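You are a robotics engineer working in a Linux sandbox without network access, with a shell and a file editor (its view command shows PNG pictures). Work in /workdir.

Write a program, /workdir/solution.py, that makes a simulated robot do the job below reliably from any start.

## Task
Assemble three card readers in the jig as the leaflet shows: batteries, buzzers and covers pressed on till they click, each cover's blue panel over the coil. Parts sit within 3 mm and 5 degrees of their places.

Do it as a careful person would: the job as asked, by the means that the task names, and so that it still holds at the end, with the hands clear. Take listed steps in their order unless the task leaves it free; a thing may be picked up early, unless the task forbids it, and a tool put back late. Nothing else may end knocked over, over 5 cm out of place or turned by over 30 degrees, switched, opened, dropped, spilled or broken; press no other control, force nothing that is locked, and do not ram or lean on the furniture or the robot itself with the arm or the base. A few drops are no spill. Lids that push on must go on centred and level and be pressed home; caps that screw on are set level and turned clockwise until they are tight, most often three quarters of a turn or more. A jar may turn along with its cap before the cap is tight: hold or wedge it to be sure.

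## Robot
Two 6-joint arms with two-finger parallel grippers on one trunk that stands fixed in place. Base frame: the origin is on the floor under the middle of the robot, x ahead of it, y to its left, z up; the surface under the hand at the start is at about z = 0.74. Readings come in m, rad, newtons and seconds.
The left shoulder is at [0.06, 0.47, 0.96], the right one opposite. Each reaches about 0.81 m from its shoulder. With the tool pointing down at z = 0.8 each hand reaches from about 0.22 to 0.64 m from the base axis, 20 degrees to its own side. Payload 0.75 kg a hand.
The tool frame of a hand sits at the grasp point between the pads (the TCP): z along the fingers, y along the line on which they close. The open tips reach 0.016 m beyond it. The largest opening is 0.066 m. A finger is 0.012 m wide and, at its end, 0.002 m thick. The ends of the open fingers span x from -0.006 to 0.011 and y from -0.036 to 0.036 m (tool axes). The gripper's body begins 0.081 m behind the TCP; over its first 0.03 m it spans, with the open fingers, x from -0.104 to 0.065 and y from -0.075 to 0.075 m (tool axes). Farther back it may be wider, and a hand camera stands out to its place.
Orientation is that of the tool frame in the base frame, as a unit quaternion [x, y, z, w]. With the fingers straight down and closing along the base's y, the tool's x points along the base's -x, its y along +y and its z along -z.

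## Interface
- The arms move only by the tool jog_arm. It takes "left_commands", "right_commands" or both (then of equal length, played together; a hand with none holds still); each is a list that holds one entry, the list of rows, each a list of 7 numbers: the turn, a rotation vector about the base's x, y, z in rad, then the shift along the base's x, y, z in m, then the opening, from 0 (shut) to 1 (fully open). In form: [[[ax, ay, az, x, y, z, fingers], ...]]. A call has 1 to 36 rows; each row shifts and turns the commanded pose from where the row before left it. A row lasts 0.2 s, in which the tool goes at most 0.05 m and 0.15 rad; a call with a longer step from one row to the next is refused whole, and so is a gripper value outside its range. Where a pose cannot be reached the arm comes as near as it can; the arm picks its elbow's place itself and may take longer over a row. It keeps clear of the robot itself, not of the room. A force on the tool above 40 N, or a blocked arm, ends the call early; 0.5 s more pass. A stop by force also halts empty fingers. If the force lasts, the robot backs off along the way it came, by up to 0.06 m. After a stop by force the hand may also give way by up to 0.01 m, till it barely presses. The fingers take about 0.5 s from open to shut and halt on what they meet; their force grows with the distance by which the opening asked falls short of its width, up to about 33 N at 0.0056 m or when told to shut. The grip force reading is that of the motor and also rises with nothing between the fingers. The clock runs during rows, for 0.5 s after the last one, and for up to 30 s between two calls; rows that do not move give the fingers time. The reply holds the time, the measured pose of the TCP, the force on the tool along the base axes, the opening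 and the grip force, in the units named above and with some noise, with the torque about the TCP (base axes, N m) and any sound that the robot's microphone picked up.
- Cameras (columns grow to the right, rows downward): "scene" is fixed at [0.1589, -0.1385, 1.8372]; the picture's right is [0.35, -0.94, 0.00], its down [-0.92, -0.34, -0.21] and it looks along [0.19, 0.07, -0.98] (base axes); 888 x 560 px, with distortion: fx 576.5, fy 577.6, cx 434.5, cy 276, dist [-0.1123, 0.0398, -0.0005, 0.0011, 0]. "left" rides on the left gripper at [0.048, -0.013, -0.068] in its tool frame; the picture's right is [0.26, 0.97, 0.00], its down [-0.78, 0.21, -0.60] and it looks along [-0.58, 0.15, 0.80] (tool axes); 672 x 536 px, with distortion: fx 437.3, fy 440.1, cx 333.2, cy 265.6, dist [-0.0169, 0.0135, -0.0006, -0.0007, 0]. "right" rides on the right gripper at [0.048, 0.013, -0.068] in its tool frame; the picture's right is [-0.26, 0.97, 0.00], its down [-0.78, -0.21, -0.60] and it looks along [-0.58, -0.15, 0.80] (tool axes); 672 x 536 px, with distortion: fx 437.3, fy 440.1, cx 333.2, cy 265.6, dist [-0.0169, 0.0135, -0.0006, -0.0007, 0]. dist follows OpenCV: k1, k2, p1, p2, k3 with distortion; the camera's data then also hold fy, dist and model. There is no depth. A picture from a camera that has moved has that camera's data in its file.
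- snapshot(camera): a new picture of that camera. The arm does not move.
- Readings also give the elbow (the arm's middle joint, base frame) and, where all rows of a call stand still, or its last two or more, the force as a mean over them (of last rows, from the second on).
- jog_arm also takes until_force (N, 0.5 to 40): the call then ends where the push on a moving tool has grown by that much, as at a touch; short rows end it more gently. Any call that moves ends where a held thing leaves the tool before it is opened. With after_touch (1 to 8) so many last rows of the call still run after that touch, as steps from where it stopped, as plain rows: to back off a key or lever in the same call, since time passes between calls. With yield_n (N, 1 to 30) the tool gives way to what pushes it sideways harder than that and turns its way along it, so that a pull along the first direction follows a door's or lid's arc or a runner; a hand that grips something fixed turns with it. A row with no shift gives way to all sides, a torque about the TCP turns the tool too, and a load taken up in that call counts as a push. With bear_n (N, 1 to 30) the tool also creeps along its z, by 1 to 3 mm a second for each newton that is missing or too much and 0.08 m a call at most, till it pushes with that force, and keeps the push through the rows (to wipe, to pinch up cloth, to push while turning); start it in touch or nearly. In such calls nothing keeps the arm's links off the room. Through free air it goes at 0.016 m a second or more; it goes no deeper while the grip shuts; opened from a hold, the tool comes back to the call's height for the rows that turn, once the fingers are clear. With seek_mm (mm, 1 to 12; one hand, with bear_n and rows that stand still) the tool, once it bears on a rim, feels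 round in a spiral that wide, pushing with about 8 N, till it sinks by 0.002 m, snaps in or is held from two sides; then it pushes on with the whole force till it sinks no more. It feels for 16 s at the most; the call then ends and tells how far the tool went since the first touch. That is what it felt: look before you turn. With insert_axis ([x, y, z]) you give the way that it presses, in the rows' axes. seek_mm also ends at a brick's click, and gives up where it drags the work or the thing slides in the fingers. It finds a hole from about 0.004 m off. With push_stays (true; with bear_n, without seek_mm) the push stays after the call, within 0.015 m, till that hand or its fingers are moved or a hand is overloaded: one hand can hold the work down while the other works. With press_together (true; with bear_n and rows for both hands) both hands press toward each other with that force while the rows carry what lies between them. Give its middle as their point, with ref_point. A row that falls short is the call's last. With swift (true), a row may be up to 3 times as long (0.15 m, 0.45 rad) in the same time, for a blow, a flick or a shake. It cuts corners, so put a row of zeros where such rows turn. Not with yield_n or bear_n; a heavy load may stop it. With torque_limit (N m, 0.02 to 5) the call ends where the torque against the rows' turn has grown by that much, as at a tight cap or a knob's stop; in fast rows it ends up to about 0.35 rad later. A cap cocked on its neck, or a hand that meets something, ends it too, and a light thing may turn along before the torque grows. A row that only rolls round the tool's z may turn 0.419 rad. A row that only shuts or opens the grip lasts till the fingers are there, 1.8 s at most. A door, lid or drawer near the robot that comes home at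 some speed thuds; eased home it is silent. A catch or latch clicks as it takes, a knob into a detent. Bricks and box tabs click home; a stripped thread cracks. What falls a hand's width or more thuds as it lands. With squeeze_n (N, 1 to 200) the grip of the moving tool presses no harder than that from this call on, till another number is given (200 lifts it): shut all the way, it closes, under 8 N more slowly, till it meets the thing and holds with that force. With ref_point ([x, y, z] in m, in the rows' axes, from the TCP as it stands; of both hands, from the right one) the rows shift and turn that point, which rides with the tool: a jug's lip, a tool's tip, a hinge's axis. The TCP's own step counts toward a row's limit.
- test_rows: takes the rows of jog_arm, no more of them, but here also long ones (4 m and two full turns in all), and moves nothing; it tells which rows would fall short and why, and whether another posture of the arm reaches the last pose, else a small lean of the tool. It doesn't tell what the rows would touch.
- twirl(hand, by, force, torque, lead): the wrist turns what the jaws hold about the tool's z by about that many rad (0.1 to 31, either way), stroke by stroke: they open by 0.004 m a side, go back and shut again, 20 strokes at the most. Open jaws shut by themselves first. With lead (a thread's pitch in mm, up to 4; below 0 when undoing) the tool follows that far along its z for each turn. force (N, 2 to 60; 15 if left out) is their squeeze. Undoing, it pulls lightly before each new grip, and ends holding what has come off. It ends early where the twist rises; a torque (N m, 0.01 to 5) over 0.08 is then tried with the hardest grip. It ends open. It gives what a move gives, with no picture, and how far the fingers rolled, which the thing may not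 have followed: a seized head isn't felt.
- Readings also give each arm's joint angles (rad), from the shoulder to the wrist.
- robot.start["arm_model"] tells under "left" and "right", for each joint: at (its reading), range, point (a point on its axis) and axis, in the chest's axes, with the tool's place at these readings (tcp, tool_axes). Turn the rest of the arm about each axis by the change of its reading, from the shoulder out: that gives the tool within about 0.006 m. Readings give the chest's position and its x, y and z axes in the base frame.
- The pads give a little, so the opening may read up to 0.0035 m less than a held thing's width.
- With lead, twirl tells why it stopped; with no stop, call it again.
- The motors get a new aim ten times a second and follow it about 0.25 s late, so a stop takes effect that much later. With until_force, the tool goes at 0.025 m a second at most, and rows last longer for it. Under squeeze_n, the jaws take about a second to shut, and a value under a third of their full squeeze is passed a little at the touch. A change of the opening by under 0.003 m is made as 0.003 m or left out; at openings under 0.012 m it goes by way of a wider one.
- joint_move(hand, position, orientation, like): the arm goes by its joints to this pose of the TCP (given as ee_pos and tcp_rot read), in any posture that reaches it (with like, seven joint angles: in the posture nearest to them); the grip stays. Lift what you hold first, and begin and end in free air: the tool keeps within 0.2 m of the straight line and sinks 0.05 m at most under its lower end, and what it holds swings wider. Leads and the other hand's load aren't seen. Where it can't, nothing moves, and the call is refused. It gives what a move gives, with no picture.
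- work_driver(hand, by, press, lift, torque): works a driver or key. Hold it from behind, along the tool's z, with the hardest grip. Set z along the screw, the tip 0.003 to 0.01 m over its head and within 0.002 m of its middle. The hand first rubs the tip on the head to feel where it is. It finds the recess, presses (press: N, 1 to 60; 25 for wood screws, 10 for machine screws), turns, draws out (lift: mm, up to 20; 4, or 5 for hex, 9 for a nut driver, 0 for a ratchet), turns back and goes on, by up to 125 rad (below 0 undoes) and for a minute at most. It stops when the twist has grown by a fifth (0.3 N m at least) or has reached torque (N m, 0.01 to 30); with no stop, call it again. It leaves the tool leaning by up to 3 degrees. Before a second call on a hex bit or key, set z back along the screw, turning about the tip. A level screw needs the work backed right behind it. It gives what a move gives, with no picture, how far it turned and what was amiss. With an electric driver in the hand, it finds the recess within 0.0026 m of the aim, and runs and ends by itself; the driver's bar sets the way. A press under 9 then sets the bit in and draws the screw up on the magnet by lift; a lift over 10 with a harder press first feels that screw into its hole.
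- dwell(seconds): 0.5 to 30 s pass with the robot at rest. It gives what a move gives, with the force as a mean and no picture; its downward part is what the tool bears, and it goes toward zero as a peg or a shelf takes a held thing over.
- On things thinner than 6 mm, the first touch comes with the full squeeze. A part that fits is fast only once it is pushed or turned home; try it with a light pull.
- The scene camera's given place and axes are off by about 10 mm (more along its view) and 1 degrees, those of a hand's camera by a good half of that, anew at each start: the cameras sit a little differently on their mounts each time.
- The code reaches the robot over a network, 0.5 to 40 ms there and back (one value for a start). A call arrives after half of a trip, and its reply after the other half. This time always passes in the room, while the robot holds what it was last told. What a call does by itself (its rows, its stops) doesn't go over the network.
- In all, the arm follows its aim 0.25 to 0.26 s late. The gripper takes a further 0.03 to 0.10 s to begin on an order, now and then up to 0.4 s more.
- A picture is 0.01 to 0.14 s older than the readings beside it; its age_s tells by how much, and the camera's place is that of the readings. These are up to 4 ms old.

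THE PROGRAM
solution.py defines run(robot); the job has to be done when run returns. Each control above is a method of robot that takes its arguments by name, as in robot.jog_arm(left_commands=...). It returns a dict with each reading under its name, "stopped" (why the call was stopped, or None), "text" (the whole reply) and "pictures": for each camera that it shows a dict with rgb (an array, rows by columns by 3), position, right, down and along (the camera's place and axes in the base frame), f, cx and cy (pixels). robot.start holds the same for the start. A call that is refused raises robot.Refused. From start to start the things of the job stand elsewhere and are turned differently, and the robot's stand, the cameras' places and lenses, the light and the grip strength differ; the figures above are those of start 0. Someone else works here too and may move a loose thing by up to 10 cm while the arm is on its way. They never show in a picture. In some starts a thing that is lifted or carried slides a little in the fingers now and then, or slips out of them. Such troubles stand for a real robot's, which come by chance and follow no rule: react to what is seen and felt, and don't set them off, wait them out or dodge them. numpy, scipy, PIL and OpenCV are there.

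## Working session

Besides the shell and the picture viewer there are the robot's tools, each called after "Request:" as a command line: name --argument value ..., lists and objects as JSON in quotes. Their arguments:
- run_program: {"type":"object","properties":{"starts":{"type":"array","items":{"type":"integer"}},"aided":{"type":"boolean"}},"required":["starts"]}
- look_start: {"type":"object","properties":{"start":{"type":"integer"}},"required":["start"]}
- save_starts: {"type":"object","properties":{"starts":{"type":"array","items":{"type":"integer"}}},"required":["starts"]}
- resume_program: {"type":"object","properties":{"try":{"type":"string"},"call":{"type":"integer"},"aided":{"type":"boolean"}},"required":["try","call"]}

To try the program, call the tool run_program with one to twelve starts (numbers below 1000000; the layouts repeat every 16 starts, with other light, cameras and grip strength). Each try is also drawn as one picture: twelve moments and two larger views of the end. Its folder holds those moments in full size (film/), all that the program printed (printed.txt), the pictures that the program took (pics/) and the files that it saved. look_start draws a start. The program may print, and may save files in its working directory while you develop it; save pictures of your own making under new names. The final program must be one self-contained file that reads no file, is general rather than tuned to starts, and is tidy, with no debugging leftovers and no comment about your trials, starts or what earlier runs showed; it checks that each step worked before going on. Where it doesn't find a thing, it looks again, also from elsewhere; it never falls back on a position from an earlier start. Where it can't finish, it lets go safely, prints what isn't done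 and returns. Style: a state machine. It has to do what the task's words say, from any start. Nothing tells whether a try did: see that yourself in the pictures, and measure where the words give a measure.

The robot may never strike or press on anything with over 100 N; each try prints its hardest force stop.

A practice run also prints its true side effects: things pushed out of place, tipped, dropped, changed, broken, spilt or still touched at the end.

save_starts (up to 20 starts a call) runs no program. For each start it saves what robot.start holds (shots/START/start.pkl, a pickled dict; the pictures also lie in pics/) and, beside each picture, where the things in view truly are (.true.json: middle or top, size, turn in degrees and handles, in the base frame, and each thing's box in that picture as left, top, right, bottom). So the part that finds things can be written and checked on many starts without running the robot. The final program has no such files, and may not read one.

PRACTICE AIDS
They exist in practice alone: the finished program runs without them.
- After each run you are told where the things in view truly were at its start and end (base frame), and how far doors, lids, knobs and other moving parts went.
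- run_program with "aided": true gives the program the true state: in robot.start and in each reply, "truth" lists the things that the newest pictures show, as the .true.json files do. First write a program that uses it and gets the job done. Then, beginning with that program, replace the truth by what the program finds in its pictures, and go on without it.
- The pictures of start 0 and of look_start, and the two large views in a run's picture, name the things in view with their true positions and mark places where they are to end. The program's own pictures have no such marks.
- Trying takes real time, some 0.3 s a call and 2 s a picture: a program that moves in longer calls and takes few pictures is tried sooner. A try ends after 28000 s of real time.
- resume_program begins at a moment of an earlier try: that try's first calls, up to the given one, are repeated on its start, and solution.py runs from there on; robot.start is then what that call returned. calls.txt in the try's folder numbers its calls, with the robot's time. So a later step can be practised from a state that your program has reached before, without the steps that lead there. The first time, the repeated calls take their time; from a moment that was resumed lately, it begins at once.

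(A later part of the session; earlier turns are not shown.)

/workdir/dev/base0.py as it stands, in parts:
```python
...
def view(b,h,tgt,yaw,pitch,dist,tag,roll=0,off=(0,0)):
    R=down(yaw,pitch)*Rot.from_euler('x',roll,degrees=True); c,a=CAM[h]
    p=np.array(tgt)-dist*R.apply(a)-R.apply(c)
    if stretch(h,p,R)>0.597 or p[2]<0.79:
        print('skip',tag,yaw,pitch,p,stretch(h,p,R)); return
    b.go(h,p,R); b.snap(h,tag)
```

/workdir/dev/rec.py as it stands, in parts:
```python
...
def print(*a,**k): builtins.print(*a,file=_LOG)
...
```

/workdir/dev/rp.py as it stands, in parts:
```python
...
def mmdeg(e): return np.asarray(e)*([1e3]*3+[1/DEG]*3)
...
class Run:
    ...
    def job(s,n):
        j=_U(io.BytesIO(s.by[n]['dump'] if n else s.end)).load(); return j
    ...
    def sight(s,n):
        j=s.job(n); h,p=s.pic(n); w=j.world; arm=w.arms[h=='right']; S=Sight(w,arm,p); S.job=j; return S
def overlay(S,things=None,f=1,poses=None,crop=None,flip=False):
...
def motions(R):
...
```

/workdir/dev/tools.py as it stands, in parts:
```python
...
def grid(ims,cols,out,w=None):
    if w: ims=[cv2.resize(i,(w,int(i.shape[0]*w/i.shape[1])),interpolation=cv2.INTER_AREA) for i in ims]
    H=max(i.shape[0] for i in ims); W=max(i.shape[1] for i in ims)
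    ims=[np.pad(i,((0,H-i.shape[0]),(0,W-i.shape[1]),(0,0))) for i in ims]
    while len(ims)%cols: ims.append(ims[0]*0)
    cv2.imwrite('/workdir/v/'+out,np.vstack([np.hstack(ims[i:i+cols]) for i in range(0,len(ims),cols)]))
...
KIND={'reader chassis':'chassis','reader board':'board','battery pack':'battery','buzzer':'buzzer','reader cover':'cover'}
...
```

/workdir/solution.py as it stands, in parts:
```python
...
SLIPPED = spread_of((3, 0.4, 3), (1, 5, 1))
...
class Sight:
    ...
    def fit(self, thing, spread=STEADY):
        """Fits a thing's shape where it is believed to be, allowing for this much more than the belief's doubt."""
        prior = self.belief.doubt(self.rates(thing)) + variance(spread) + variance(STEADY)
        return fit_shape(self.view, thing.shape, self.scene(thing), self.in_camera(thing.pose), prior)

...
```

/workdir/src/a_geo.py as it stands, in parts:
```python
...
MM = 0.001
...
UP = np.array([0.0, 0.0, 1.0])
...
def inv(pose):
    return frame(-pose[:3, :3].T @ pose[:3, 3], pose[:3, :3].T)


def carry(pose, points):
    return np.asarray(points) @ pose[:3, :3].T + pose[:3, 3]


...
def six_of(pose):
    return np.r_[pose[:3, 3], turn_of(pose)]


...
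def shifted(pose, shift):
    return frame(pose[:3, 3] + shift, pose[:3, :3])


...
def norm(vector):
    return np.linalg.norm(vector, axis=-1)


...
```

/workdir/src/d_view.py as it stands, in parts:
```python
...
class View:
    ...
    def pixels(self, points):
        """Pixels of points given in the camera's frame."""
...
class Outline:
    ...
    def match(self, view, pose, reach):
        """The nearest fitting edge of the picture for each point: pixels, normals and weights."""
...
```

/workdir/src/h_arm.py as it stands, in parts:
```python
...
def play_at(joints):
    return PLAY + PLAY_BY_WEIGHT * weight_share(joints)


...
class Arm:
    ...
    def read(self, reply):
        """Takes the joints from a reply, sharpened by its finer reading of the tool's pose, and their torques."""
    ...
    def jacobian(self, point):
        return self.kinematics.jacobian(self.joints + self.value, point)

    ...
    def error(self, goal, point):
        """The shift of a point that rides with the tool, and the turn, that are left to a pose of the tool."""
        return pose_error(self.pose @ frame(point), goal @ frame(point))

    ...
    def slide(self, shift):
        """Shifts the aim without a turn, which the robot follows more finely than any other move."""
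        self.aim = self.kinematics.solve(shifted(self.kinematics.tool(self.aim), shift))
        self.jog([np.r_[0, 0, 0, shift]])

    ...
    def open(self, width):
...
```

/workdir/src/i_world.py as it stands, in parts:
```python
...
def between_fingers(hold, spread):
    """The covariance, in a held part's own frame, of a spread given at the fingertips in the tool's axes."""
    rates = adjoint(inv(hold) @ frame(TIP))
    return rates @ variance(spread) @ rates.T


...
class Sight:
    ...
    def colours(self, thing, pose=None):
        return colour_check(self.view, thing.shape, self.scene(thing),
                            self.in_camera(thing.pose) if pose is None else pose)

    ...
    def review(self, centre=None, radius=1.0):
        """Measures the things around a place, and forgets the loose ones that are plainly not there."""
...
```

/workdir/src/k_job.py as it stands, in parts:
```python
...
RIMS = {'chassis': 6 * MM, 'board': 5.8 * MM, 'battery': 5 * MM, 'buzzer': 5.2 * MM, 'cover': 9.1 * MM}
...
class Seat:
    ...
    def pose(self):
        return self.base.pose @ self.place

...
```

```bash
cd /workdir; export OMP_NUM_THREADS=1 OPENBLAS_NUM_THREADS=1; cat > dev/z3.py <<'E'
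exec(open('/workdir/dev/rp.py').read())
np.set_printoptions(precision=1,suppress=True,linewidth=220,floatmode='fixed')
R=Run(sys.argv[1]); a,b=int(sys.argv[2]),int(sys.argv[3])
n0=max(n for n in R.snaps if n<=a); j=R.job(n0); arm=j.move.arm; seat=j.move.seat; part=j.move.part
print(arm.name,'joints',np.degrees(arm.joints),'lie',mmdeg(six_of(j.move.lie)) if j.move.lie is not None else None,'hold',mmdeg(six_of(part.value)))
M={m['n']:m for m in motions(R)}
for n in range(a,b):
    e=R.by[n]
    if e['kind']=='snapshot':
        T=[t for t in e['reply'].get('truth',[]) if KIND.get(t['name'])==part.kind]
        t=min(T,key=lambda t:norm(np.array(t['centre'][:2])-seat.pose[:2,3])) if T else None
        print(n,'snap',t and (carry(inv(seat.pose),t['centre'])*1e3,t['foot_top_z'],t.get('turn'),t.get('tilt'))); continue
    arm.read(e['reply']); m=M.get(n)
    d=np.array(e['args'][arm.name+'_commands'][0])[:,3:6].sum(0)*1e3
    print(n,e['state'][:6],'cmd',d,'part',mmdeg(six_of(inv(seat.pose)@arm.pose@part.value)),'b%.1f'%arm.borne,'F',np.array(e['reply'][arm.name+'_force']),'lag',(m['q']-m['aim'])*1e3)
E
python3 dev/z3.py 019_start28 598 614; ./pl 019_start30 | grep -B16 "does not sit"
```

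```text
right joints [42.3 51.4 57.3  2.2 72.5 42.8] lie [ 0.0  0.0 -0.0 -0.0  0.0  0.0] hold [   3.4   -0.0   21.5 -127.3  127.2    0.3]
598 snap (array([ 1.4, -6.5, 26.2]), [0.781, 0.803], None, 0)
599 insert cmd [ 0.5 -0.5 -1.0] part [-1.4  0.6 15.3  0.0 -0.1  0.1] b-0.2 F [-7.7 -6.7  1.9] lag [ 5.1  8.0 17.9 -2.0 -1.0  6.0]
600 insert cmd [ 1.0 -0.5 -2.0] part [-0.6  1.3 12.5 -0.0 -0.1  0.0] b-0.1 F [-8.7 -7.9  1.9] lag [ 4.9  8.6 19.4 -1.9 -1.8  6.4]
601 insert cmd [-1.0  1.5 -1.5] part [-1.0  1.6 11.6  0.0 -0.1  0.1] b-0.5 F [-7.8 -7.5  1.6] lag [ 1.9  7.8 18.8 -2.0 -1.6  2.9]
602 insert cmd [-0.5  1.0 -2.0] part [-1.4  1.9 10.1  0.1 -0.0  0.1] b0.4 F [-6.9 -6.7  2.6] lag [ 0.3  6.4 19.7 -2.2 -2.5  1.1]
603 insert cmd [ 1.0 -0.5 -1.0] part [-1.2  1.7  8.3 -0.1 -0.1  0.0] b0.5 F [-8.9 -8.6  2.5] lag [ 1.9  7.5 20.5 -1.6 -1.4  3.3]
604 insert cmd [-0.5  1.0 -1.0] part [-1.3  2.8  7.9  0.0 -0.1 -0.1] b1.4 F [ -9.7 -10.5   2.8] lag [-1.1  7.6 18.0 -2.3 -0.7  3.3]
605 insert cmd [-0.5  1.0 -2.0] part [-0.7  3.2  5.6 -0.1 -0.2 -0.2] b0.6 F [-9.6 -8.7  2.8] lag [-4.2  8.4 17.6 -2.5  1.0  1.2]
606 insert cmd [-1.0  1.5 -1.0] part [-0.7  3.2  5.6 -0.0 -0.2 -0.1] b2.3 F [-7.7 -9.4  4.5] lag [-7.1  5.8 19.3 -3.2  2.0 -1.8]
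607 insert cmd [ 1.5 -1.5 -2.0] part [-0.6  3.6  4.8 -0.0 -0.2 -0.2] b3.6 F [-8.2 -9.0  6.1] lag [-3.7  4.9 16.7 -3.4  5.8  2.0]
608 insert cmd [-2.0  3.0 -1.0] part [-0.8  4.0  4.0 -0.0 -0.2 -0.2] b4.7 F [-10.8 -11.1   7.1] lag [-10.4   3.7  18.5  -3.5   5.1  -4.4]
609 insert cmd [-1.0  2.0 -1.0] part [-0.7  4.4  3.3 -0.0 -0.2 -0.2] b5.4 F [-10.0 -12.2   7.5] lag [-14.7   1.9  20.7  -3.6   5.1  -8.3]
610 insert cmd [0.0 0.0 4.4] part [-0.7  4.5  3.2  0.0 -0.3 -0.3] b-0.1 F [-10.0 -12.6   1.2] lag [-14.4   8.6  23.4  -5.0  -4.2  -6.2]
611 insert cmd [0.0 0.0 0.0] part [-0.8  5.0  3.2  0.1 -0.2 -0.3] b-3.5 F [ 4.9  4.7 -0.2] lag [-15.0   8.7  23.5  -4.7  -6.3  -6.3]
612 insert cmd [ 6.8 -6.0 50.1] part [-1.4  3.5 36.8 -0.2 -0.4 -0.3] b-7.1 F [ 1.0  0.6 -4.8] lag [ 1.5 44.2 11.4  1.7  0.6  0.9]
613 snap (array([ 2.5, -2.5, 13.2]), [0.766, 0.793], None, 3)
 open 0.0 -> 52.9
 line [-1.8 0.2 -1.1 0.1 0.3 0.2]
 held #654 q0.89 n461 s1 [-0.2 -0.5 -0.1 0.5 1.0 0.6]
 look #654 r: cove q0.89 s1
[#654 838s] BRING 
[#655 846s] INSERT 
 look #656 r: jig q0.90 s0, chas q0.66 s0, boar q0.84 s1
 lower 5 h0.2 [-0.1 -0.1 -0.2 0.5 -0.4 0.1]
 look #663 r: jig q0.74 s1, chas q0.64 s0, boar q0.83 s0
 lower 2 h-0.3 [-1.0 -0.7 0.3 0.5 -0.4 0.1]
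 lower 8 h7.2 [-3.7 -0.6 -7.1 0.6 -0.2 0.2]
 line [-0.3 0.1 -1.1 0.1 0.2 -0.2]
[#675 862s] INSPECT 
 unseen #676 chas(562,-181)
 look #676 r: cove q1.00 s8, jig q0.79 s0, chas q0.70 s0, boar q0.78 s0
 offset [-0.3 3.1 2.9 -2.9 0.2 -0.0]
inspect: the cover of reader 3 does not sit in its place
```

```bash
cd /workdir; export OMP_NUM_THREADS=1 OPENBLAS_NUM_THREADS=1; cat > dev/z4.py <<'E'
exec(open('/workdir/dev/rp.py').read())
np.set_printoptions(precision=1,suppress=True,linewidth=220,floatmode='fixed')
rows=[]
for d in sorted(glob.glob('/workdir/runs/'+sys.argv[1])):
    name=os.path.basename(d); R=Run(name); M={m['n']:m for m in motions(R)}
    snaps=[n for n in R.snaps if R.by[n]['state']=='insert']
    for n0 in snaps:
        nxt=[n for n in R.snaps if n>n0]
        if not nxt or R.by[nxt[0]]['state']!='inspect': continue
        j=R.job(n0); arm=j.move.arm; seat=j.move.seat; part=j.move.part
        jn=R.job(nxt[0])
        rim=RIMS[part.kind]; lie=j.move.lie; tr=[]; lines=0
        for n in range(n0+1,nxt[0]):
            m=M.get(n)
            if m is None: continue
            arm.read(R.by[n]['reply']); P=arm.pose@part.value; G=seat.pose@lie
            e=P[:3,3]-G[:3,3]; o=arm.outward
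            tr.append((e[2],e@o,e@np.cross(UP,o),(m['q']-m['aim'])[2],m['rows'],arm.slack[2]))
        tr=np.array(tr); k=np.argmin(tr[:,0]); tr=tr[:k+1]
        big=np.flatnonzero(tr[:,4]>1); a=big[big<len(tr)-3][-1] if len(big[big<len(tr)-3]) else 0
        t=tr[a:]; i=np.argmax(t[:,0]<rim+1*MM); i2=np.argmax(t[:,0]<rim-3*MM)
        rows.append((name,n0,part.kind,t[max(i-1,0),3]*1e3,t[i,1]*1e3,t[i,2]*1e3,t[i2,1]*1e3,t[-1,0]*1e3))
import collections
A=np.array([r[3:] for r in rows])
for lo,hi in ((-20,0),(0,3),(3,6),(6,10),(10,14),(14,40)):
    m=(A[:,0]>=lo)&(A[:,0]<hi)
    if m.any(): print('elbow lag %d..%d n=%d radial %.2f+-%.2f max %.1f tang +-%.2f  deeper radial %.2f+-%.2f'%(lo,hi,m.sum(),A[m,1].mean(),A[m,1].std(),np.abs(A[m,1]).max(),A[m,2].std(),A[m,3].mean(),A[m,3].std()))
for r in rows:
    if np.hypot(r[4],r[5])>1.5: print(r[:3],np.array(r[3:]))
E
python3 dev/z4.py '01[59]_*'
```

```text
elbow lag -20..0 n=82 radial -0.51+-0.67 max 2.0 tang +-0.53  deeper radial -0.44+-0.77
elbow lag 0..3 n=33 radial -0.64+-0.57 max 1.9 tang +-0.42  deeper radial -0.59+-0.57
elbow lag 3..6 n=45 radial -0.56+-0.76 max 2.1 tang +-0.50  deeper radial -0.39+-0.70
elbow lag 6..10 n=38 radial -0.92+-0.80 max 3.2 tang +-0.44  deeper radial -0.77+-0.72
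elbow lag 10..14 n=12 radial -1.03+-0.75 max 2.6 tang +-0.31  deeper radial -0.63+-0.45
elbow lag 14..40 n=17 radial -1.53+-1.51 max 3.2 tang +-0.40  deeper radial -0.94+-1.29
('015_start10', 180, 'chassis') [-3.0 -1.4  0.8 -1.4 -1.3]
('015_start10', 213, 'board') [ 9.0 -1.7 -0.3 -1.0  0.1]
('015_start10', 552, 'buzzer') [ 6.4 -1.9 -0.1 -1.4 -0.3]
('015_start10', 636, 'buzzer') [ 0.7 -1.3  0.7 -1.4  0.1]
('015_start10', 695, 'cover') [16.5 -1.9 -0.3 -0.6  0.9]
('015_start10', 764, 'cover') [18.2 -1.9 -0.8 -0.8  0.6]
('015_start11', 74, 'chassis') [ 6.9 -1.5 -0.3 -1.5 -0.7]
('015_start11', 581, 'battery') [ 5.6 -2.0  1.7 -0.7  0.1]
('015_start11', 663, 'battery') [ 5.3 -1.3 -0.8 -1.7  3.0]
('015_start12', 243, 'board') [ 8.5 -1.9 -0.7 -1.1 -0.2]
('015_start12', 833, 'cover') [11.3 -2.6  0.1 -0.5  1.0]
('015_start14', 114, 'chassis') [14.7 -2.4 -0.4 -1.3 -2.0]
('015_start14', 477, 'board') [24.4 -2.0 -0.2 -2.0 -0.7]
('015_start14', 750, 'buzzer') [ 6.9 -2.4 -1.0 -1.3 -0.2]
('015_start14', 997, 'cover') [25.9  2.1 -0.4  1.0 -0.5]
('015_start15', 102, 'chassis') [ 4.1 -1.5 -1.1 -1.5 -0.4]
('015_start15', 428, 'battery') [ 2.6 -1.5 -0.9 -1.0  0.4]
('015_start3', 40, 'chassis') [17.9 -1.5  0.6 -0.9 -3.8]
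('015_start3', 86, 'chassis') [21.2 -3.1 -0.1 -2.2 -3.6]
('015_start3', 259, 'board') [42.9 -3.2 -1.0 -1.0 -0.7]
('015_start3', 773, 'cover') [ 3.2  2.0 -0.6  1.7  4.6]
('015_start6', 280, 'board') [18.3 -3.1 -0.5 -3.1 -1.3]
('019_start2', 155, 'chassis') [-13.3  -2.0  -0.4  -0.2  -0.5]
('019_start2', 432, 'battery') [-2.4 -0.7 -1.9 -0.3 -0.5]
('019_start2', 813, 'cover') [ 7.5 -1.5  0.2 -1.5  1.0]
('019_start27', 78, 'chassis') [12.2 -2.0  0.5 -1.2 -0.3]
('019_start27', 249, 'chassis') [26.6 -3.2 -0.0 -0.8  0.3]
('019_start27', 433, 'board') [21.7 -3.1  0.1 -1.0  0.2]
('019_start27', 481, 'battery') [ 2.4 -1.5  0.7 -0.5 -0.8]
('019_start27', 599, 'battery') [29.3 -2.0  0.2 -0.3 -1.8]
('019_start27', 779, 'cover') [ 9.8 -3.2  0.1 -2.3  1.1]
('019_start27', 844, 'cover') [21.2 -1.6  0.6 -1.6 -1.6]
('019_start28', 274, 'board') [ 5.8 -1.6 -0.3 -0.9 -1.6]
('019_start28', 444, 'battery') [-0.4 -1.7 -0.4 -1.2  0.5]
('019_start28', 598, 'cover') [19.7  2.0 -0.3  2.9  3.2]
('019_start30', 46, 'chassis') [ 4.3 -1.8 -0.3 -0.7  0.3]
('019_start30', 407, 'board') [-13.7  -1.0  -1.2  -0.5  -1.0]
('019_start30', 439, 'battery') [ 5.2 -2.1 -0.2 -1.3  0.3]
('019_start30', 617, 'buzzer') [-2.4 -1.6  0.5 -0.8 -0.6]
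('019_start30', 663, 'cover') [-7.1  2.0 -0.0  3.3  5.6]
('019_start30', 706, 'cover') [ 2.7 -1.9  0.3 -1.3  1.1]
('019_start5', 193, 'board') [ 8.0 -2.5 -0.2 -2.5 -0.6]
('019_start5', 330, 'battery') [ 3.5 -1.8 -0.7 -0.7 -0.3]
('019_start9', 438, 'battery') [-6.5 -1.9  0.4 -0.9 -0.7]
```

```bash
cd /workdir; export OMP_NUM_THREADS=1 OPENBLAS_NUM_THREADS=1; python3 dev/z3.py 019_start30 656 674 | cut -c1-170;  python3 dev/z3.py 015_start3 773 783| cut -c1-170; python3 dev/z3.py 019_start27 779 790| cut -c1-170; python3 dev/z3.py 019_start27 249 262| cut -c1-170
```

```text
right joints [  33.1   53.4   50.6   -7.8   73.8 -147.8] lie [ 0.0 -0.0 -0.0 -0.0  0.0 -0.0] hold [  2.8  -0.2  22.8 126.0 124.9   6.0]
656 snap (array([-3.0, -3.3, 42.6]), [0.798, 0.819], None, 0)
657 insert cmd [ 1.5 -2.5 -7.0] part [-0.8  1.2 28.7 -0.0 -0.2  0.1] b-0.5 F [-2.4 -1.7  2.1] lag [ 3.8 15.3 -6.3 -0.6 10.0  5.5]
658 insert cmd [-1.0  3.0 -5.0] part [-0.2  0.6 23.0 -0.3 -0.4  0.0] b-0.5 F [-6.2 -4.4  1.8] lag [-2.1 15.4 -4.5  0.3 13.5 -0.9]
659 insert cmd [ 0.0  0.5 -3.5] part [-0.7  0.6 19.4 -0.3 -0.4 -0.1] b-0.1 F [-6.3 -3.7  2.2] lag [-2.3 16.2 -5.9  0.7 14.5  0.0]
660 insert cmd [ 1.0 -1.0 -1.5] part [-0.5  0.6 17.2 -0.4 -0.4 -0.1] b0.4 F [-9.7 -7.0  2.4] lag [ 0.1 17.2 -5.4  0.2 14.8  2.3]
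661 insert cmd [ 0.0  0.5 -1.5] part [-0.7  0.4 15.7 -0.5 -0.5 -0.0] b-0.6 F [-11.1  -6.6   1.4] lag [-0.2 16.6 -4.3  0.4 15.3  1.4]
662 insert cmd [0.0 0.0 0.0] part [-0.7  0.6 15.7 -0.4 -0.4 -0.0] b0.3 F [-10.3  -6.8   2.2] lag [-0.3 16.8 -4.6  0.3 15.0  1.4]
663 snap (array([-1.9, -3.3, 26.6]), [0.781, 0.803], None, 1)
664 insert cmd [ 0.0  0.5 -1.5] part [-1.1  1.2 14.6 -0.4 -0.4 -0.1] b-0.0 F [-9.8 -6.5  1.9] lag [-1.3 17.8 -8.1  0.9 16.3  0.3]
665 insert cmd [ 0.0  0.5 -1.0] part [-1.1  1.2 12.8 -0.4 -0.4 -0.1] b-0.7 F [-10.1  -6.5   1.4] lag [-2.0 18.6 -6.8  1.0 14.8 -0.5]
666 insert cmd [ 0.0  0.5 -2.5] part [-1.3  1.4 11.3 -0.4 -0.4 -0.0] b0.1 F [-8.8 -5.5  2.3] lag [-2.6 16.8 -7.1  0.9 16.5 -1.7]
667 insert cmd [ 0.5  0.0 -1.0] part [-1.4  1.5  9.8 -0.4 -0.4 -0.0] b0.2 F [-10.0  -7.3   2.3] lag [-2.1 16.4 -4.4  1.1 14.7 -1.2]
668 insert cmd [ 0.0  0.5 -1.0] part [-1.6  1.8  9.4 -0.4 -0.4 -0.0] b-0.5 F [-9.8 -7.5  1.6] lag [-2.8 14.5 -2.8  1.0 13.6 -2.0]
669 insert cmd [ 1.0 -1.0 -2.5] part [-1.1  2.5  7.3 -0.4 -0.5 -0.0] b1.1 F [-11.6  -7.4   3.1] lag [-1.1 15.6 -6.4 -0.6 17.6 -0.2]
670 insert cmd [-0.5  1.5 -1.5] part [-0.6  3.1  6.0 -0.3 -0.6 -0.1] b0.9 F [-6.5 -5.4  3.5] lag [-4.3 13.7 -3.2 -2.5 14.9 -1.3]
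671 insert cmd [-0.5  1.5 -1.0] part [-0.7  3.5  5.9 -0.2 -0.5 -0.1] b3.1 F [-14.7 -10.9   4.7] lag [-7.1 11.7 -2.1 -2.4 14.8 -4.1]
672 insert cmd [ 0.5 -0.5 -2.0] part [-0.6  3.6  5.7 -0.2 -0.5 -0.1] b3.3 F [-12.0  -8.3   5.5] lag [-6.1  8.7 -2.6 -2.4 18.5 -3.4]
673 insert cmd [0.0 0.0 2.3] part [-0.8  3.6  5.5 -0.2 -0.5 -0.1] b3.4 F [-13.2 -10.3   5.0] lag [-5.9 12.4 -1.4 -2.6 13.3 -2.7]
right joints [  54.8   62.1   44.4  -31.6   57.8 -110.1] lie [ 0.0 -0.0  0.0 -0.0 -0.0  0.0] hold [ -3.8   0.0  20.4 107.2 107.3  33.9]
773 snap (array([-6.1, -3.2, 24.1]), [0.78, 0.801], None, 0)
774 insert cmd [-0.5  0.5 -1.5] part [-0.9  1.0 13.3 -0.1  0.1 -0.1] b-0.6 F [-3.3 -4.9  2.2] lag [ 3.8  8.4  9.1  2.2  6.8 -0.0]
775 insert cmd [ 0.0  0.5 -1.5] part [-1.6  1.8 10.2 -0.0  0.1 -0.1] b-0.6 F [ -8.2 -12.1   1.8] lag [ 2.7 14.2  3.2  2.3  5.2 -0.8]
776 insert cmd [-1.5  1.0 -2.5] part [-1.3  1.6  9.0 -0.1  0.1 -0.2] b-0.8 F [-6.2 -7.8  1.9] lag [-0.4 12.2  2.3  5.0  7.9 -4.7]
777 insert cmd [ 0.0  0.5 -2.5] part [-1.3  1.9  7.7  0.0  0.1 -0.2] b0.1 F [-5.0 -5.6  3.1] lag [-0.7  8.6  6.3  2.3  7.3 -2.7]
778 insert cmd [-0.5  0.5 -1.5] part [-0.6  2.2  5.2  0.0 -0.1 -0.2] b1.7 F [ -8.4 -12.8   4.6] lag [-2.4 10.4  6.1  1.0  7.8 -5.2]
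779 insert cmd [-1.0  1.0 -1.5] part [-0.6  2.2  5.2  0.1 -0.2 -0.2] b1.9 F [ -6.9 -10.2   5.0] lag [-4.5  6.5  9.1  0.5  7.5 -8.0]
780 insert cmd [ 0.0  0.0 -2.0] part [-0.7  2.4  4.9  0.1 -0.1 -0.2] b4.6 F [ -8.2 -10.8   7.8] lag [-4.4  4.4  8.1  0.4  9.7 -7.6]
781 insert cmd [0.0 0.0 3.6] part [-0.8  2.5  4.8  0.1 -0.1 -0.2] b2.1 F [ -7.5 -12.1   4.6] lag [-4.4 11.0  7.5 -1.9  4.6 -3.7]
782 insert cmd [0.0 0.0 0.0] part [-2.5  0.7  4.6 -0.1  0.1 -0.2] b0.4 F [ -8.4 -11.6   2.9] lag [-1.9 11.4  5.9  3.4  4.7 -3.2]
right joints [26.4 52.5 55.6 -2.0 73.0 28.5] lie [ 0.0 -0.0  0.0 -0.0  0.0 -0.0] hold [   2.8    0.2   21.7  127.0 -127.4    2.1]
779 snap (array([ 0.6,  1.1, 25.2]), [0.78, 0.803], None, 1)
780 insert cmd [-0.3  0.0 -0.7] part [ 1.3 -2.4 14.9 -0.8 -0.1  0.1] b-0.1 F [2.1 0.8 2.9] lag [-2.3  5.9  6.4  4.1  8.0 -5.2]
781 insert cmd [ 0.0  0.5 -2.5] part [ 1.5 -2.9 11.9 -1.0 -0.2  0.1] b-0.6 F [-4.2 -1.6  1.9] lag [-3.0  6.6  6.9  4.1 10.4 -6.1]
782 insert cmd [ 0.0 -0.5  2.5] part [ 0.7 -1.5 15.3 -0.8 -0.1  0.1] b-0.2 F [2.4 0.7 2.8] lag [-2.1 10.5 -3.7  4.2 13.9 -5.2]
783 insert cmd [-0.5  0.5 -4.5] part [ 0.4 -1.3 11.4 -0.7 -0.0  0.1] b-0.5 F [1.5 0.6 2.4] lag [-2.9  9.0 -3.2  4.3 11.8 -6.7]
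784 insert cmd [ 0.5 -0.5  4.5] part [ 0.2 -1.7 14.6 -0.6 -0.0  0.1] b0.1 F [0.6 1.0 3.0] lag [-0.8  7.3  4.6  3.4  4.7 -3.2]
785 insert cmd [ 2.0 -1.0 -5.0] part [ 0.8 -1.8  9.8 -0.9 -0.2 -0.0] b3.4 F [-10.6  -4.9   5.2] lag [ 1.3  5.0  8.6  3.8  8.5 -0.5]
786 insert cmd [-2.0  1.0  5.0] part [-0.2 -2.1 14.7 -0.7 -0.1 -0.0] b-1.4 F [2.4 0.1 1.7] lag [ 0.0  8.6  1.8  3.7  8.2 -1.5]
787 insert cmd [ 3.0 -2.5 -5.5] part [ 0.4 -2.3  9.8 -1.0 -0.2  0.1] b1.3 F [-9.5 -4.6  3.2] lag [ 5.6  3.6 10.0  3.9 10.2  2.9]
788 insert cmd [-3.0  2.5  5.5] part [ 0.9 -2.1 15.3 -0.6 -0.1  0.1] b-0.8 F [1.4 0.6 2.1] lag [-1.2  3.5  9.8  2.3  3.3 -3.2]
789 insert cmd [ 1.5  0.5 -4.5] part [ 1.4 -3.0  9.8 -0.9 -0.2  0.0] b1.6 F [-10.2  -5.4   3.4] lag [-0.9  0.0 20.3  2.3  2.5 -2.9]
right joints [  46.7   61.4   45.4  -23.0   56.4 -122.5] lie [ 0.0  0.0 -0.0  0.0  0.0 -0.0] hold [  2.9  -0.0  20.6 113.0 113.4  25.1]
249 snap (array([ 1.2,  2.6, 19.4]), [0.766, 0.785], None, 0)
250 insert cmd [-3.1  2.7 -1.2] part [ 0.9 -1.2 10.4 -0.4 -0.1 -0.1] b-1.1 F [-0.4 -0.5  1.6] lag [-0.3  4.8 11.0  4.0 -1.8  1.2]
251 insert cmd [ 2.5 -2.0 -2.5] part [ 2.9 -1.2  5.4 -0.7 -0.5 -0.0] b0.2 F [-8.8 -9.7  2.9] lag [ 3.1  7.6 12.6  2.7  2.5  1.1]
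252 insert cmd [-2.5  2.0  2.5] part [ 1.7 -1.1  8.3 -0.6 -0.5 -0.0] b-0.5 F [-7.1 -8.3  1.7] lag [-0.5 13.1  0.6  3.1  7.0 -4.8]
253 insert cmd [-0.5  0.0 -4.5] part [ 2.2 -1.0  4.9 -0.5 -0.6 -0.2] b-0.4 F [-2.2 -2.7  2.4] lag [-1.1 13.4 -3.4  2.1 11.5 -4.3]
254 insert cmd [0.5 0.0 4.5] part [ 0.8 -0.4 11.7 -0.3 -0.2 -0.1] b0.6 F [1.8 1.9 3.4] lag [-0.1  6.5  4.0  1.2  3.4 -0.9]
255 insert cmd [-0.5  0.0 -6.5] part [ 0.7 -0.3  6.2 -0.2 -0.3 -0.1] b-0.4 F [0.3 1.1 2.4] lag [-0.3  7.5 -1.3  1.3  7.0 -2.9]
256 insert cmd [0.5 0.0 6.5] part [ 2.6 -2.0  7.6 -0.4 -0.5 -0.1] b-0.4 F [-10.2 -11.0   1.7] lag [ 0.3  5.8 18.7 -2.7 -3.8  3.9]
257 insert cmd [ 0.5  0.5 -7.0] part [ 1.4 -0.7  3.2 -0.4 -0.4 -0.2] b1.5 F [-8.9 -9.7  4.3] lag [ 0.3  6.1  9.4 -0.7  3.0  1.9]
258 insert cmd [-0.5 -0.5  7.0] part [ 2.7 -1.9 11.5 -0.2 -0.4 -0.2] b-0.8 F [1.7 2.9 2.0] lag [ 1.0 -4.0 26.6 -6.3 -5.5  7.6]
259 insert cmd [ 1.5  0.0 -5.5] part [ 2.4 -2.1  5.4 -0.3 -0.5 -0.1] b1.1 F [-9.1 -9.2  3.9] lag [ 3.0 -6.8 33.6 -5.5 -7.0  8.2]
260 insert cmd [-0.5  0.0 -3.5] part [ 1.4 -1.2  3.7 -0.2 -0.3  0.0] b1.8 F [-8.3 -8.5  4.6] lag [ 2.1 -4.8 24.1 -3.2 -4.8  3.8]
261 insert cmd [-0.5  0.0 -3.5] part [ 0.6 -0.5  0.6 -0.1 -0.0  0.0] b1.7 F [-3.9 -3.4  4.5] lag [ 0.7 -2.5 18.7 -0.6 -7.1  2.1]
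```

```bash
cd /workdir; export OMP_NUM_THREADS=1 OPENBLAS_NUM_THREADS=1; cat > dev/z5.py <<'E'
exec(open('/workdir/dev/rp.py').read())
np.set_printoptions(precision=1,suppress=True,linewidth=220,floatmode='fixed')
R=Run(sys.argv[1]); n0=int(sys.argv[2]); cnt=int(sys.argv[3])
S=R.sight(n0); j=S.job; arm=j.move.arm; seat=j.move.seat; part=j.move.part
jn=R.job(n0); 
class Fake:
    class Refused(Exception): pass
    def __init__(s): s.n=n0
    def jog_arm(s,**k):
        s.n+=1; e=R.by[s.n]; return e['reply']
F=Fake(); arm.robot=F
S.review(seat.pose[:3,3],0.08)
G=shifted(seat.pose@j.move.lie@inv(part.value),-1.5*MM*UP); point=part.value[:3,3]
for k in range(cnt):
    e=R.by[F.n+1]; cmd=np.array(e['args'][arm.name+'_commands'][0])[:,3:6].sum(0)
    o=arm.outward; B=np.array([o,np.cross(UP,o),UP])
    err=arm.error(G,point); ch=cmd@np.linalg.inv(arm.kinematics.jacobian(arm.aim))[:,:3].T
    turns=np.clip(0,ch-arm.slack,ch-arm.slack+play_at(arm.joints)); J=arm.jacobian(carry(arm.pose,point)); mv=J@turns
    q0=arm.joints.copy(); sl=arm.slack.copy(); p0=carry(arm.pose,point)
    if k==0: print('J radial',(B@J[:3])[0]*1e3,'J z',(B@J[:3])[2]*1e3,'play',play_at(arm.joints)*1e3)
    arm.slide(cmd)
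    print(F.n,'err',B@err[:3]*1e3,'cmd',B@cmd*1e3,'pred',B@mv[:3]*1e3,'got',B@(carry(arm.pose,point)-p0)*1e3,'| slack',sl[[1,2,4]]*1e3,'dAim',ch[[1,2,4]]*1e3,'pred',turns[[1,2,4]]*1e3,'got',(arm.joints-q0)[[1,2,4]]*1e3)
E
python3 dev/z5.py 019_start30 663 8;python3 dev/z5.py 019_start28 598 8
```

```text
J radial [  31.7 -178.8 -300.8    0.2 -223.0   -4.3] J z [   0.0 -580.3 -299.9  -17.5  -10.0   -0.2] play [ 4.5 35.1 15.0  4.5  6.5  3.5]
664 err [ -0.8  -0.0 -17.2] cmd [ 0.3  0.4 -1.5] pred [-0.2  0.0 -1.9] got [ 0.8 -0.0 -1.1] | slack [ 0.0 12.4  6.5] dAim [ 3.3 -1.4 -1.9] pred [ 3.3  0.0 -1.9] got [ 4.4 -4.9 -0.5]
665 err [ -1.6   0.0 -16.1] cmd [ 0.3  0.4 -1.0] pred [-0.3 -0.0 -1.5] got [ 0.0  0.1 -1.8] | slack [ 0.1 13.2  6.4] dAim [ 2.7 -1.8 -0.8] pred [ 2.6 -0.0 -0.6] got [ 3.4 -0.5 -2.2]
666 err [ -1.6  -0.0 -14.3] cmd [ 0.3  0.4 -2.5] pred [ 0.4  0.2 -1.5] got [ 0.3  0.0 -1.4] | slack [ 2.1 14.4  6.5] dAim [ 4.7 -0.6 -4.0] pred [ 2.6  0.0 -4.0] got [ 3.0 -1.0 -2.3]
667 err [ -1.9  -0.1 -12.9] cmd [ 0.4 -0.3 -1.0] pred [-0.5  0.0 -1.9] got [ 0.1  0.0 -1.6] | slack [ 0.0 11.9  6.5] dAim [ 3.4 -3.3 -0.2] pred [ 3.4 -0.2 -0.2] got [ 3.0 -0.7 -2.0]
668 err [ -2.0  -0.1 -11.3] cmd [ 0.3  0.4 -1.0] pred [-0.3  0.2 -1.5] got [ 0.3  0.0 -0.4] | slack [ 0.0 13.2  6.5] dAim [ 2.7 -1.9 -0.7] pred [ 2.7 -0.1 -0.7] got [ 0.8 -0.3 -1.8]
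669 err [ -2.3  -0.1 -11.0] cmd [ 0.3 -1.4 -2.5] pred [ 0.3  0.0 -2.0] got [ 0.3 -0.8 -2.1] | slack [ 1.2 14.2  6.5] dAim [ 4.9 -1.0 -4.2] pred [ 3.6 -0.1 -4.2] got [ 6.0 -4.6 -0.2]
670 err [-2.6  0.7 -8.9] cmd [ 0.4  1.5 -1.5] pred [-0.4  0.6 -2.2] got [ 0.2 -0.7 -1.3] | slack [ 0.0 12.6  6.5] dAim [ 4.1 -2.9 -0.8] pred [ 4.1 -0.5 -0.8] got [ 2.3  0.3 -3.5]
671 err [-2.8  1.4 -7.5] cmd [ 0.4  1.5 -1.0] pred [-0.6  1.5 -2.0] got [ 0.4 -0.1 -0.1] | slack [ 0.0 10.2  6.5] dAim [ 3.4 -3.3  0.2] pred [3.4 0.0 0.0] got [ 1.4 -2.3  0.1]
J radial [ -11.9 -178.4 -319.7   -1.5 -226.4    3.9] J z [   0.0 -558.4 -287.2    4.2   -2.1    0.0] play [ 4.5 34.3 15.0  4.5  6.5  3.5]
599 err [ -1.1  -0.7 -17.2] cmd [ 0.0 -0.7 -1.0] pred [ 0.1 -0.7  0.0] got [ 0.2  0.0 -0.3] | slack [ 3.7 15.0  5.0] dAim [ 1.5  0.5 -2.0] pred [ 0.0  0.0 -0.5] got [ 1.1 -1.3  0.2]
600 err [ -1.3  -0.7 -17.0] cmd [ 0.4 -1.0 -2.0] pred [ 0.1 -1.0 -1.5] got [-0.0 -1.1 -2.8] | slack [ 1.8 13.0  6.5] dAim [ 4.5 -1.9 -2.6] pred [ 2.8  0.0 -2.6] got [ 5.2 -0.4 -3.4]
601 err [ -1.2   0.4 -14.2] cmd [ 0.3  1.8 -1.5] pred [ 0.1  0.0 -1.6] got [ 0.6  0.1 -0.9] | slack [ 0.2 14.2  6.5] dAim [ 3.2 -1.0 -2.3] pred [ 3.0 -0.3 -2.3] got [ 2.4 -1.7 -2.1]
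602 err [ -1.8   0.3 -13.3] cmd [ 0.3  1.1 -2.0] pred [ 0.3  0.2 -1.5] got [ 0.5  0.2 -1.5] | slack [ 1.4 14.1  6.5] dAim [ 4.1 -1.0 -3.1] pred [ 2.7 -0.1 -3.1] got [ 2.7 -0.2 -4.0]
603 err [ -2.2   0.1 -11.8] cmd [ 0.4 -1.0 -1.0] pred [-0.5 -0.0 -1.8] got [-0.3 -0.1 -1.8] | slack [ 0.0 12.3  6.4] dAim [ 3.2 -2.8 -0.4] pred [ 3.2 -0.0 -0.3] got [ 4.3 -2.0  0.8]
604 err [ -1.9   0.2 -10.0] cmd [ 0.3  1.1 -1.0] pred [-0.3  0.2 -1.5] got [ 0.9 -0.7 -0.4] | slack [ 0.0 13.1  6.3] dAim [ 2.7 -1.9 -0.9] pred [ 2.7  0.0 -0.8] got [ 2.9 -4.4 -0.3]
605 err [-2.9  0.9 -9.6] cmd [ 0.3  1.1 -2.0] pred [-0.8  1.1 -2.3] got [-0.1 -0.7 -2.3] | slack [ 0.0 12.9  3.6] dAim [ 4.2 -1.2 -3.1] pred [ 4.2  0.0 -0.2] got [ 4.9 -1.7 -1.3]
606 err [-2.8  1.6 -7.3] cmd [ 0.3  1.8 -1.0] pred [-0.3  1.8 -1.5] got [-0.0 -0.0 -0.1] | slack [ 0.0 13.2  6.5] dAim [ 2.6 -1.7 -1.1] pred [ 2.6  0.0 -1.1] got [ 0.2 -0.0 -0.1]
```

```bash
cd /workdir; export OMP_NUM_THREADS=1 OPENBLAS_NUM_THREADS=1; cat > dev/z6.py <<'E'
import re,glob,sys,numpy as np,collections
D=collections.defaultdict(list)
for f in sorted(glob.glob('/workdir/runs/'+sys.argv[1]+'/log.txt')):
    kind=None; state=None; last=None
    for l in open(f):
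        m=re.match(r'\[#(\d+) .*\] (\w+) ?(.*)',l)
        if m:
            state=m[2]
            if state=='APPROACH': kind=m[3].split()[1][:4]
            if state=='INSPECT' and last: D[kind].append(last+(f.split('/')[-2][:3]+'/'+f.split('/')[-2][9:],m[1])); last=None
        m=re.match(r'\s+lower (\d+) h(\S+) \[\s*(\S+)\s+(\S+)',l)
        if m and state=='INSERT': last=(float(m[2]),round(float(np.hypot(float(m[3]),float(m[4]))),1))
for k,v in D.items():
    v.sort(); print(k,' '.join('%.1f/%.1f'%x[:2] for x in v)); print('   ',v[-4:])
E
python3 dev/z6.py '01[59]_*'
```

```text
chas 0.8/0.4 0.9/0.8 1.1/0.3 1.2/0.4 1.2/0.5 1.2/0.9 1.3/0.3 1.3/0.4 1.3/0.5 1.4/0.1 1.4/0.3 1.4/0.4 1.4/0.5 1.4/0.6 1.4/0.7 1.5/0.1 1.5/0.3 1.5/0.3 1.5/0.7 1.5/0.9 1.5/1.0 1.6/0.1 1.6/0.1 1.6/0.4 1.6/0.4 1.6/0.6 1.6/0.7 1.6/0.7 1.6/0.8 1.6/0.9 1.7/0.1 1.7/0.3 1.7/0.8 1.7/0.9 1.7/0.9 1.8/0.6 1.8/0.6 1.8/0.7 1.9/0.3 1.9/0.7 1.9/0.8 1.9/0.8 2.0/0.5 2.0/0.6 2.1/0.2 2.2/0.9 2.9/0.8 3.3/0.7
    [(2.1, 0.2, '015/7', '83'), (2.2, 0.9, '019/5', '97'), (2.9, 0.8, '015/15', '118'), (3.3, 0.7, '019/9', '99')]
boar 0.0/0.0 0.4/1.2 0.9/0.5 1.1/0.2 1.1/0.3 1.1/0.6 1.3/0.7 1.4/0.2 1.4/0.4 1.4/0.6 1.5/0.3 1.5/0.6 1.5/0.6 1.5/0.9 1.5/0.9 1.5/1.0 1.6/0.7 1.6/0.8 1.6/0.8 1.6/0.9 1.6/1.2 1.7/0.3 1.7/0.5 1.7/0.5 1.7/0.9 1.7/0.9 1.7/0.9 1.8/0.1 1.8/0.5 1.8/0.7 1.8/0.8 1.8/1.1 1.9/0.1 1.9/0.5 1.9/0.6 1.9/0.7 2.0/0.7 2.0/0.9 2.0/1.1 2.1/0.1 2.1/0.4 2.1/1.0 2.2/0.4 2.2/0.8 2.2/1.4 2.4/0.8 2.5/1.6 2.8/0.6
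    [(2.2, 1.4, '015/10', '335'), (2.4, 0.8, '019/23', '303'), (2.5, 1.6, '019/13', '397'), (2.8, 0.6, '015/14', '235')]
batt 1.2/0.7 1.3/0.9 1.5/1.0 1.7/0.6 1.8/0.9 1.8/1.3 1.9/1.1 1.9/1.8 2.2/0.9 2.3/0.4 2.3/0.8 2.4/0.4 2.4/0.5 2.5/0.1 2.5/0.4 2.5/0.4 2.5/0.4 2.5/0.8 2.5/0.9 2.5/1.1 2.5/1.2 2.6/0.2 2.6/0.5 2.6/0.7 2.6/0.8 2.6/1.5 2.7/0.2 2.7/0.2 2.7/0.8 2.7/1.1 2.8/0.5 2.8/0.6 2.8/0.7 2.8/0.8 2.8/0.8 2.9/0.4 2.9/0.6 2.9/1.0 3.1/0.7 3.1/1.6 3.2/0.8 3.2/1.2 3.5/0.5 3.7/1.4 3.8/0.3 4.1/0.4 4.5/1.1
    [(3.7, 1.4, '019/5', '433'), (3.8, 0.3, '019/30', '519'), (4.1, 0.4, '019/28', '462'), (4.5, 1.1, '015/11', '678')]
buzz 1.0/1.3 1.1/0.6 1.2/0.4 1.3/0.1 1.3/1.2 1.3/1.2 1.4/0.7 1.4/1.1 1.5/0.4 1.5/0.6 1.5/0.8 1.5/0.9 1.6/0.2 1.6/0.4 1.6/0.5 1.6/0.6 1.6/0.7 1.6/0.9 1.6/0.9 1.6/1.4 1.7/0.2 1.7/0.3 1.7/0.6 1.7/0.6 1.7/1.4 1.8/0.7 1.8/1.2 1.8/1.4 1.8/2.4 1.9/1.0 1.9/1.6 1.9/1.8 2.1/0.3 2.1/0.7 2.1/1.0 2.1/1.1 2.2/0.5 2.2/0.6 2.2/0.7 2.3/0.9 2.4/0.6 2.4/0.9
    [(2.2, 0.7, '019/13', '620'), (2.3, 0.9, '019/28', '565'), (2.4, 0.6, '019/2', '546'), (2.4, 0.9, '019/5', '577')]
cove 2.1/0.8 2.1/0.8 2.2/0.2 2.2/0.9 2.3/1.4 2.4/0.4 2.4/0.7 2.4/0.9 2.4/0.9 2.4/1.5 2.5/0.3 2.5/0.9 2.5/1.0 2.5/1.6 2.5/1.6 2.6/0.4 2.6/0.5 2.6/0.6 2.6/0.6 2.6/1.0 2.6/1.2 2.6/2.0 2.7/0.4 2.7/0.7 2.7/0.8 2.7/1.0 2.7/1.6 2.8/0.9 2.8/1.3 2.8/2.1 2.8/2.5 2.9/0.5 2.9/0.8 2.9/0.9 2.9/1.0 2.9/1.1 3.0/0.1 3.0/1.2 3.1/0.9 3.1/1.1 5.0/4.5 6.5/2.6 7.2/3.7 7.4/1.4
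    [(5.0, 4.5, '019/28', '612'), (6.5, 2.6, '015/3', '783'), (7.2, 3.7, '019/30', '675'), (7.4, 1.4, '015/6', '897')]
```

```bash
cd /workdir; ./pl 019_start30 | grep -B14 -A12 "do not get down" | cut -c1-150; echo ......; ./pl 019_start30 | grep -B10 -A10 "no way" | cut -c1-150; echo ......; ./pl 019_start2 | grep -B14 -A8 "has turned" | cut -c1-150; echo ......; ./pl 019_start27 | grep -B8 -A22 "left the tool" | cut -c1-150
```

```text
 lower 3 h0.7 [0.4 -0.2 -0.7 -0.4 -0.3 -0.1]
 line [-0.6 0.8 -2.0 0.1 -0.1 0.2]
 look #85 l: chas q0.80 s0, boar q0.72 s1
[#85 129s] PREVIEW 
 look #88 r: jig q0.85 s0
[#88 142s] APPROACH right chas(339,40) pitch -5 -> nest 2 cost 0.0
 look #91 r: chas q0.75 s0, buzz q0.89 s0
[#91 153s] GRIP 
 lower 5 h0.6 [-2.0 -1.7 -0.6 -0.3 -0.0 -0.1]
 line [-0.2 1.5 1.4 0.1 -0.2 -0.0]
 lower 1 h-3.5 [3.0 1.0 3.5 0.5 -0.5 0.1]
 line [-0.2 0.2 -1.3 0.1 -0.2 0.0]
 lower 1 h0.1 [0.0 0.4 -0.1 0.3 -0.3 0.0]
 lower 6 h5.2 [-0.0 -0.8 -5.2 0.1 -0.1 0.0]
grip: the fingers do not get down beside the chassis
[#108 168s] RECOVER 
 open 69.9 -> 65.9
 unseen #112 chas(339,40)
 forget chas(339,40)
 look #112 r: batt q0.86 s1, buzz q0.89 s0
[#112 171s] SEARCH 
 look #114 r: jig q0.75 s0, chas q0.83 s1, boar q0.82 s0, boar q0.77 s0, boar q0.79 s0, batt q1.00 s0, batt q1.00 s0, buzz q1.00 s0
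 new chas(350,97) chas q0.77 s0
[#114 177s] PREVIEW 
 look #116 r: jig q0.86 s0
[#116 187s] APPROACH right chas(350,97) pitch -20 -> nest 2 cost 0.4
 look #119 r: chas q0.74 s0
......
 lean 16 [1.7 -1.3 0.7] [-3.6 -4.3 18.5] b17 [-0.7 0.7]
 #798 None ['heard: snap']
 lean 20 [1.8 -1.6 -0.5] [-4.1 -4.9 23.1] b21 [-1.4 1.3]
 lean 0 [-0.2 0.0 0.2] [8.3 7.0 1.1] b-2 [0.0 0.0]
 line [1.3 1.0 3.2 0.1 -0.1 -0.2]
[#801 996s] INSPECT 
 unseen #802 chas(563,-90)
 look #802 r: cove q1.00 s4, jig q0.93 s3, cove q0.99 s0, boar q0.82 s1
 offset [0.7 -0.7 -0.0 0.3 -0.0 0.0]
 look #804 r: cove q1.00 s2
choose: no way to bring a cover to its place
[#804 1001s] RECOVER 
[#804 1001s] DRAG 
 look #806 r: cove q0.99 s2
 open 0.0 -> 0.0
 lower 5 h-1.5 [-0.0 -0.5 1.5 -0.3 0.2 0.1]
 lower 7 h5.2 [-2.9 -0.8 -5.2 -0.3 0.7 -0.1]
 drag [719.5 -347.4 761.0] [-2.4 -0.6 7.4]
 drag [705.5 -351.4 761.1] [14.9 4.1 6.5]
 drag [689.6 -359.2 761.3] [12.1 4.2 5.8]
 drag [674.1 -368.8 761.4] [12.4 4.5 6.1]
......
[#480 578s] APPROACH right buzz(343,-112) pitch -10 -> nest 2 cost 0.4
 look #483 r: cove q1.00 s0, buzz q0.94 s0
[#483 588s] GRIP 
 line [0.2 -1.7 -0.3 0.1 -0.1 0.2]
 lower 2 h0.3 [-0.2 -0.2 -0.3 0.4 -0.3 0.0]
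 lower 1 h0.8 [-0.4 -0.3 -0.8 0.4 -0.2 -0.9]
 lower 5 h-0.7 [-0.7 -0.2 0.7 0.7 -0.3 -0.9]
 open 0.0 -> 14.5
 line [-1.0 -0.7 -0.3 0.1 0.1 -0.0]
 held #497 q0.83 n90 s1 [0.2 0.0 -0.5 0.6 0.4 -0.0]
 look #497 r: buzz q0.83 s1, cove q1.00 s0
[#497 599s] BRING 
[#498 603s] INSERT 
 unseen #499 buzz(484,-47)
insert: the buzzer has turned in the fingers
[#499 603s] RECOVER 
[#501 605s] PUT_ASIDE 
[#503 614s] SET_DOWN 
 held #504 q0.70 n98 s0 [0.2 -0.1 -0.7 0.1 1.4 -0.2]
 look #504 r: buzz q0.70 s0, chas q0.60 s2, boar q0.79 s1
 line [1.0 0.4 1.9 0.2 -0.1 0.1]
 lower 1 h0.1 [1.0 0.4 -0.1 0.3 -0.2 0.1]
 lower 3 h0.1 [0.4 1.0 -0.1 0.3 -0.2 0.1]
......
 line [0.9 0.7 2.9 0.2 -0.2 -0.3]
 lower 1 h-2.5 [0.7 0.8 2.5 0.3 -0.1 -0.2]
 lower 4 h0.3 [1.6 3.5 -0.3 0.6 -0.3 -0.2]
 open 0.0 -> 52.9
 line [0.7 1.9 3.7 0.4 -0.1 -0.1]
 held #38 q0.67 n1394 s15 [-0.0 1.1 -0.1 1.0 4.3 -0.9]
 look #38 r: chas q0.67 s15, boar q0.69 s4
[#38 87s] BRING 
 #39 stopped in row 5 (right hand): the held thing left the tool; the commanded pose is now the measured one ['stopped in row 5 (right hand): the held
bring: the right arm was stopped: stopped in row 5 (right hand): the held thing left the tool; the commanded pose is now the measured one
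[#39 90s] RECOVER 
 forget chas(304,141)
 look #43 r: boar q0.67 s1, boar q0.71 s1
[#43 93s] SEARCH 
 unseen #45 buzz(450,-149)
 look #45 r: boar q0.72 s0, boar q0.74 s0, boar q0.79 s2, batt q1.00 s0, batt q0.94 s0, batt q1.00 s0
 new chas(306,138) chas q0.72 s0
[#45 99s] PREVIEW 
 look #47 r: jig q0.87 s1
[#47 108s] APPROACH right chas(306,138) pitch -20 -> nest 1 cost 2.8
 look #49 r: chas q0.60 s0
[#49 111s] GRIP 
 lower 5 h-0.7 [-0.2 -0.5 0.7 0.4 -0.1 -0.3]
 lower 1 h-0.1 [-1.2 -1.2 0.1 0.2 -0.0 -0.3]
 lower 8 h-0.0 [-0.9 -2.9 0.0 0.3 -0.1 -0.2]
 open 0.0 -> 52.6
 line [0.8 0.2 0.6 0.2 -0.3 0.0]
 held #68 q0.56 n1557 s2 [0.0 1.7 0.3 0.2 -0.1 -0.2]
 look #68 r: chas q0.56 s2
[#68 126s] BRING 
[#69 130s] INSERT 
 held #70 q0.59 n1508 s2 [0.1 0.0 -3.8 0.5 -0.3 0.3]
```

```bash
cd /workdir; export OMP_NUM_THREADS=1 OPENBLAS_NUM_THREADS=1; ./pl 015_start15 | grep -B8 "has turned" | cut -c1-150; cat > dev/z7.py <<'E'
exec(open('/workdir/dev/rp.py').read())
ims=[]
for a in sys.argv[1:]:
    r,n=a.split(':'); R=Run(r); S=R.sight(int(n)); part=S.arm.held
    c=S.view.pixels(carry(inv(S.arm.camera.pose),part.middle)); crop=(c[0]-130,c[1]-110,c[0]+130,c[1]+110)
    ims.append(overlay(S,[part],f=2,crop=crop))
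    f=S.fit(part); w=S.fit(part,between_fingers(part.value,SLIPPED)*6)
    print(a,'fit q%.2f n%d'%(f.quality,f.count),'wider q%.2f s%.1f'%(w.quality,w.surprise),S.colours(part),S.colours(part,w.pose))
grid(ims,3,'z7.png')
E
python3 dev/z7.py 019_start2:497 019_start2:499 019_start2:504
```

```text
 lower 4 h-0.1 [0.8 1.2 0.1 0.1 -0.1 -0.2]
 open 0.0 -> 14.4
 line [-0.6 0.5 0.5 0.2 0.2 0.2]
 held #594 q0.85 n87 s1 [0.1 -0.0 -0.6 0.7 0.6 -0.0]
 look #594 r: buzz q0.85 s1
[#594 698s] BRING 
[#595 702s] INSERT 
 unseen #596 buzz(473,-49)
insert: the buzzer has turned in the fingers
019_start2:497 fit q0.85 n92 wider q0.84 s0.1 (np.float64(1.0), np.float64(0.883359002802193)) (np.float64(1.0), np.float64(0.9034503793489992))
019_start2:499 fit q0.40 n91 wider q0.44 s0.0 (np.float64(1.0), np.float64(0.8817827726769096)) (np.float64(1.0), np.float64(0.8833368635374351))
019_start2:504 fit q0.71 n99 wider q0.70 s0.1 (np.float64(1.0), np.float64(0.887474165575387)) (np.float64(1.0), np.float64(0.8817171211279838))
```

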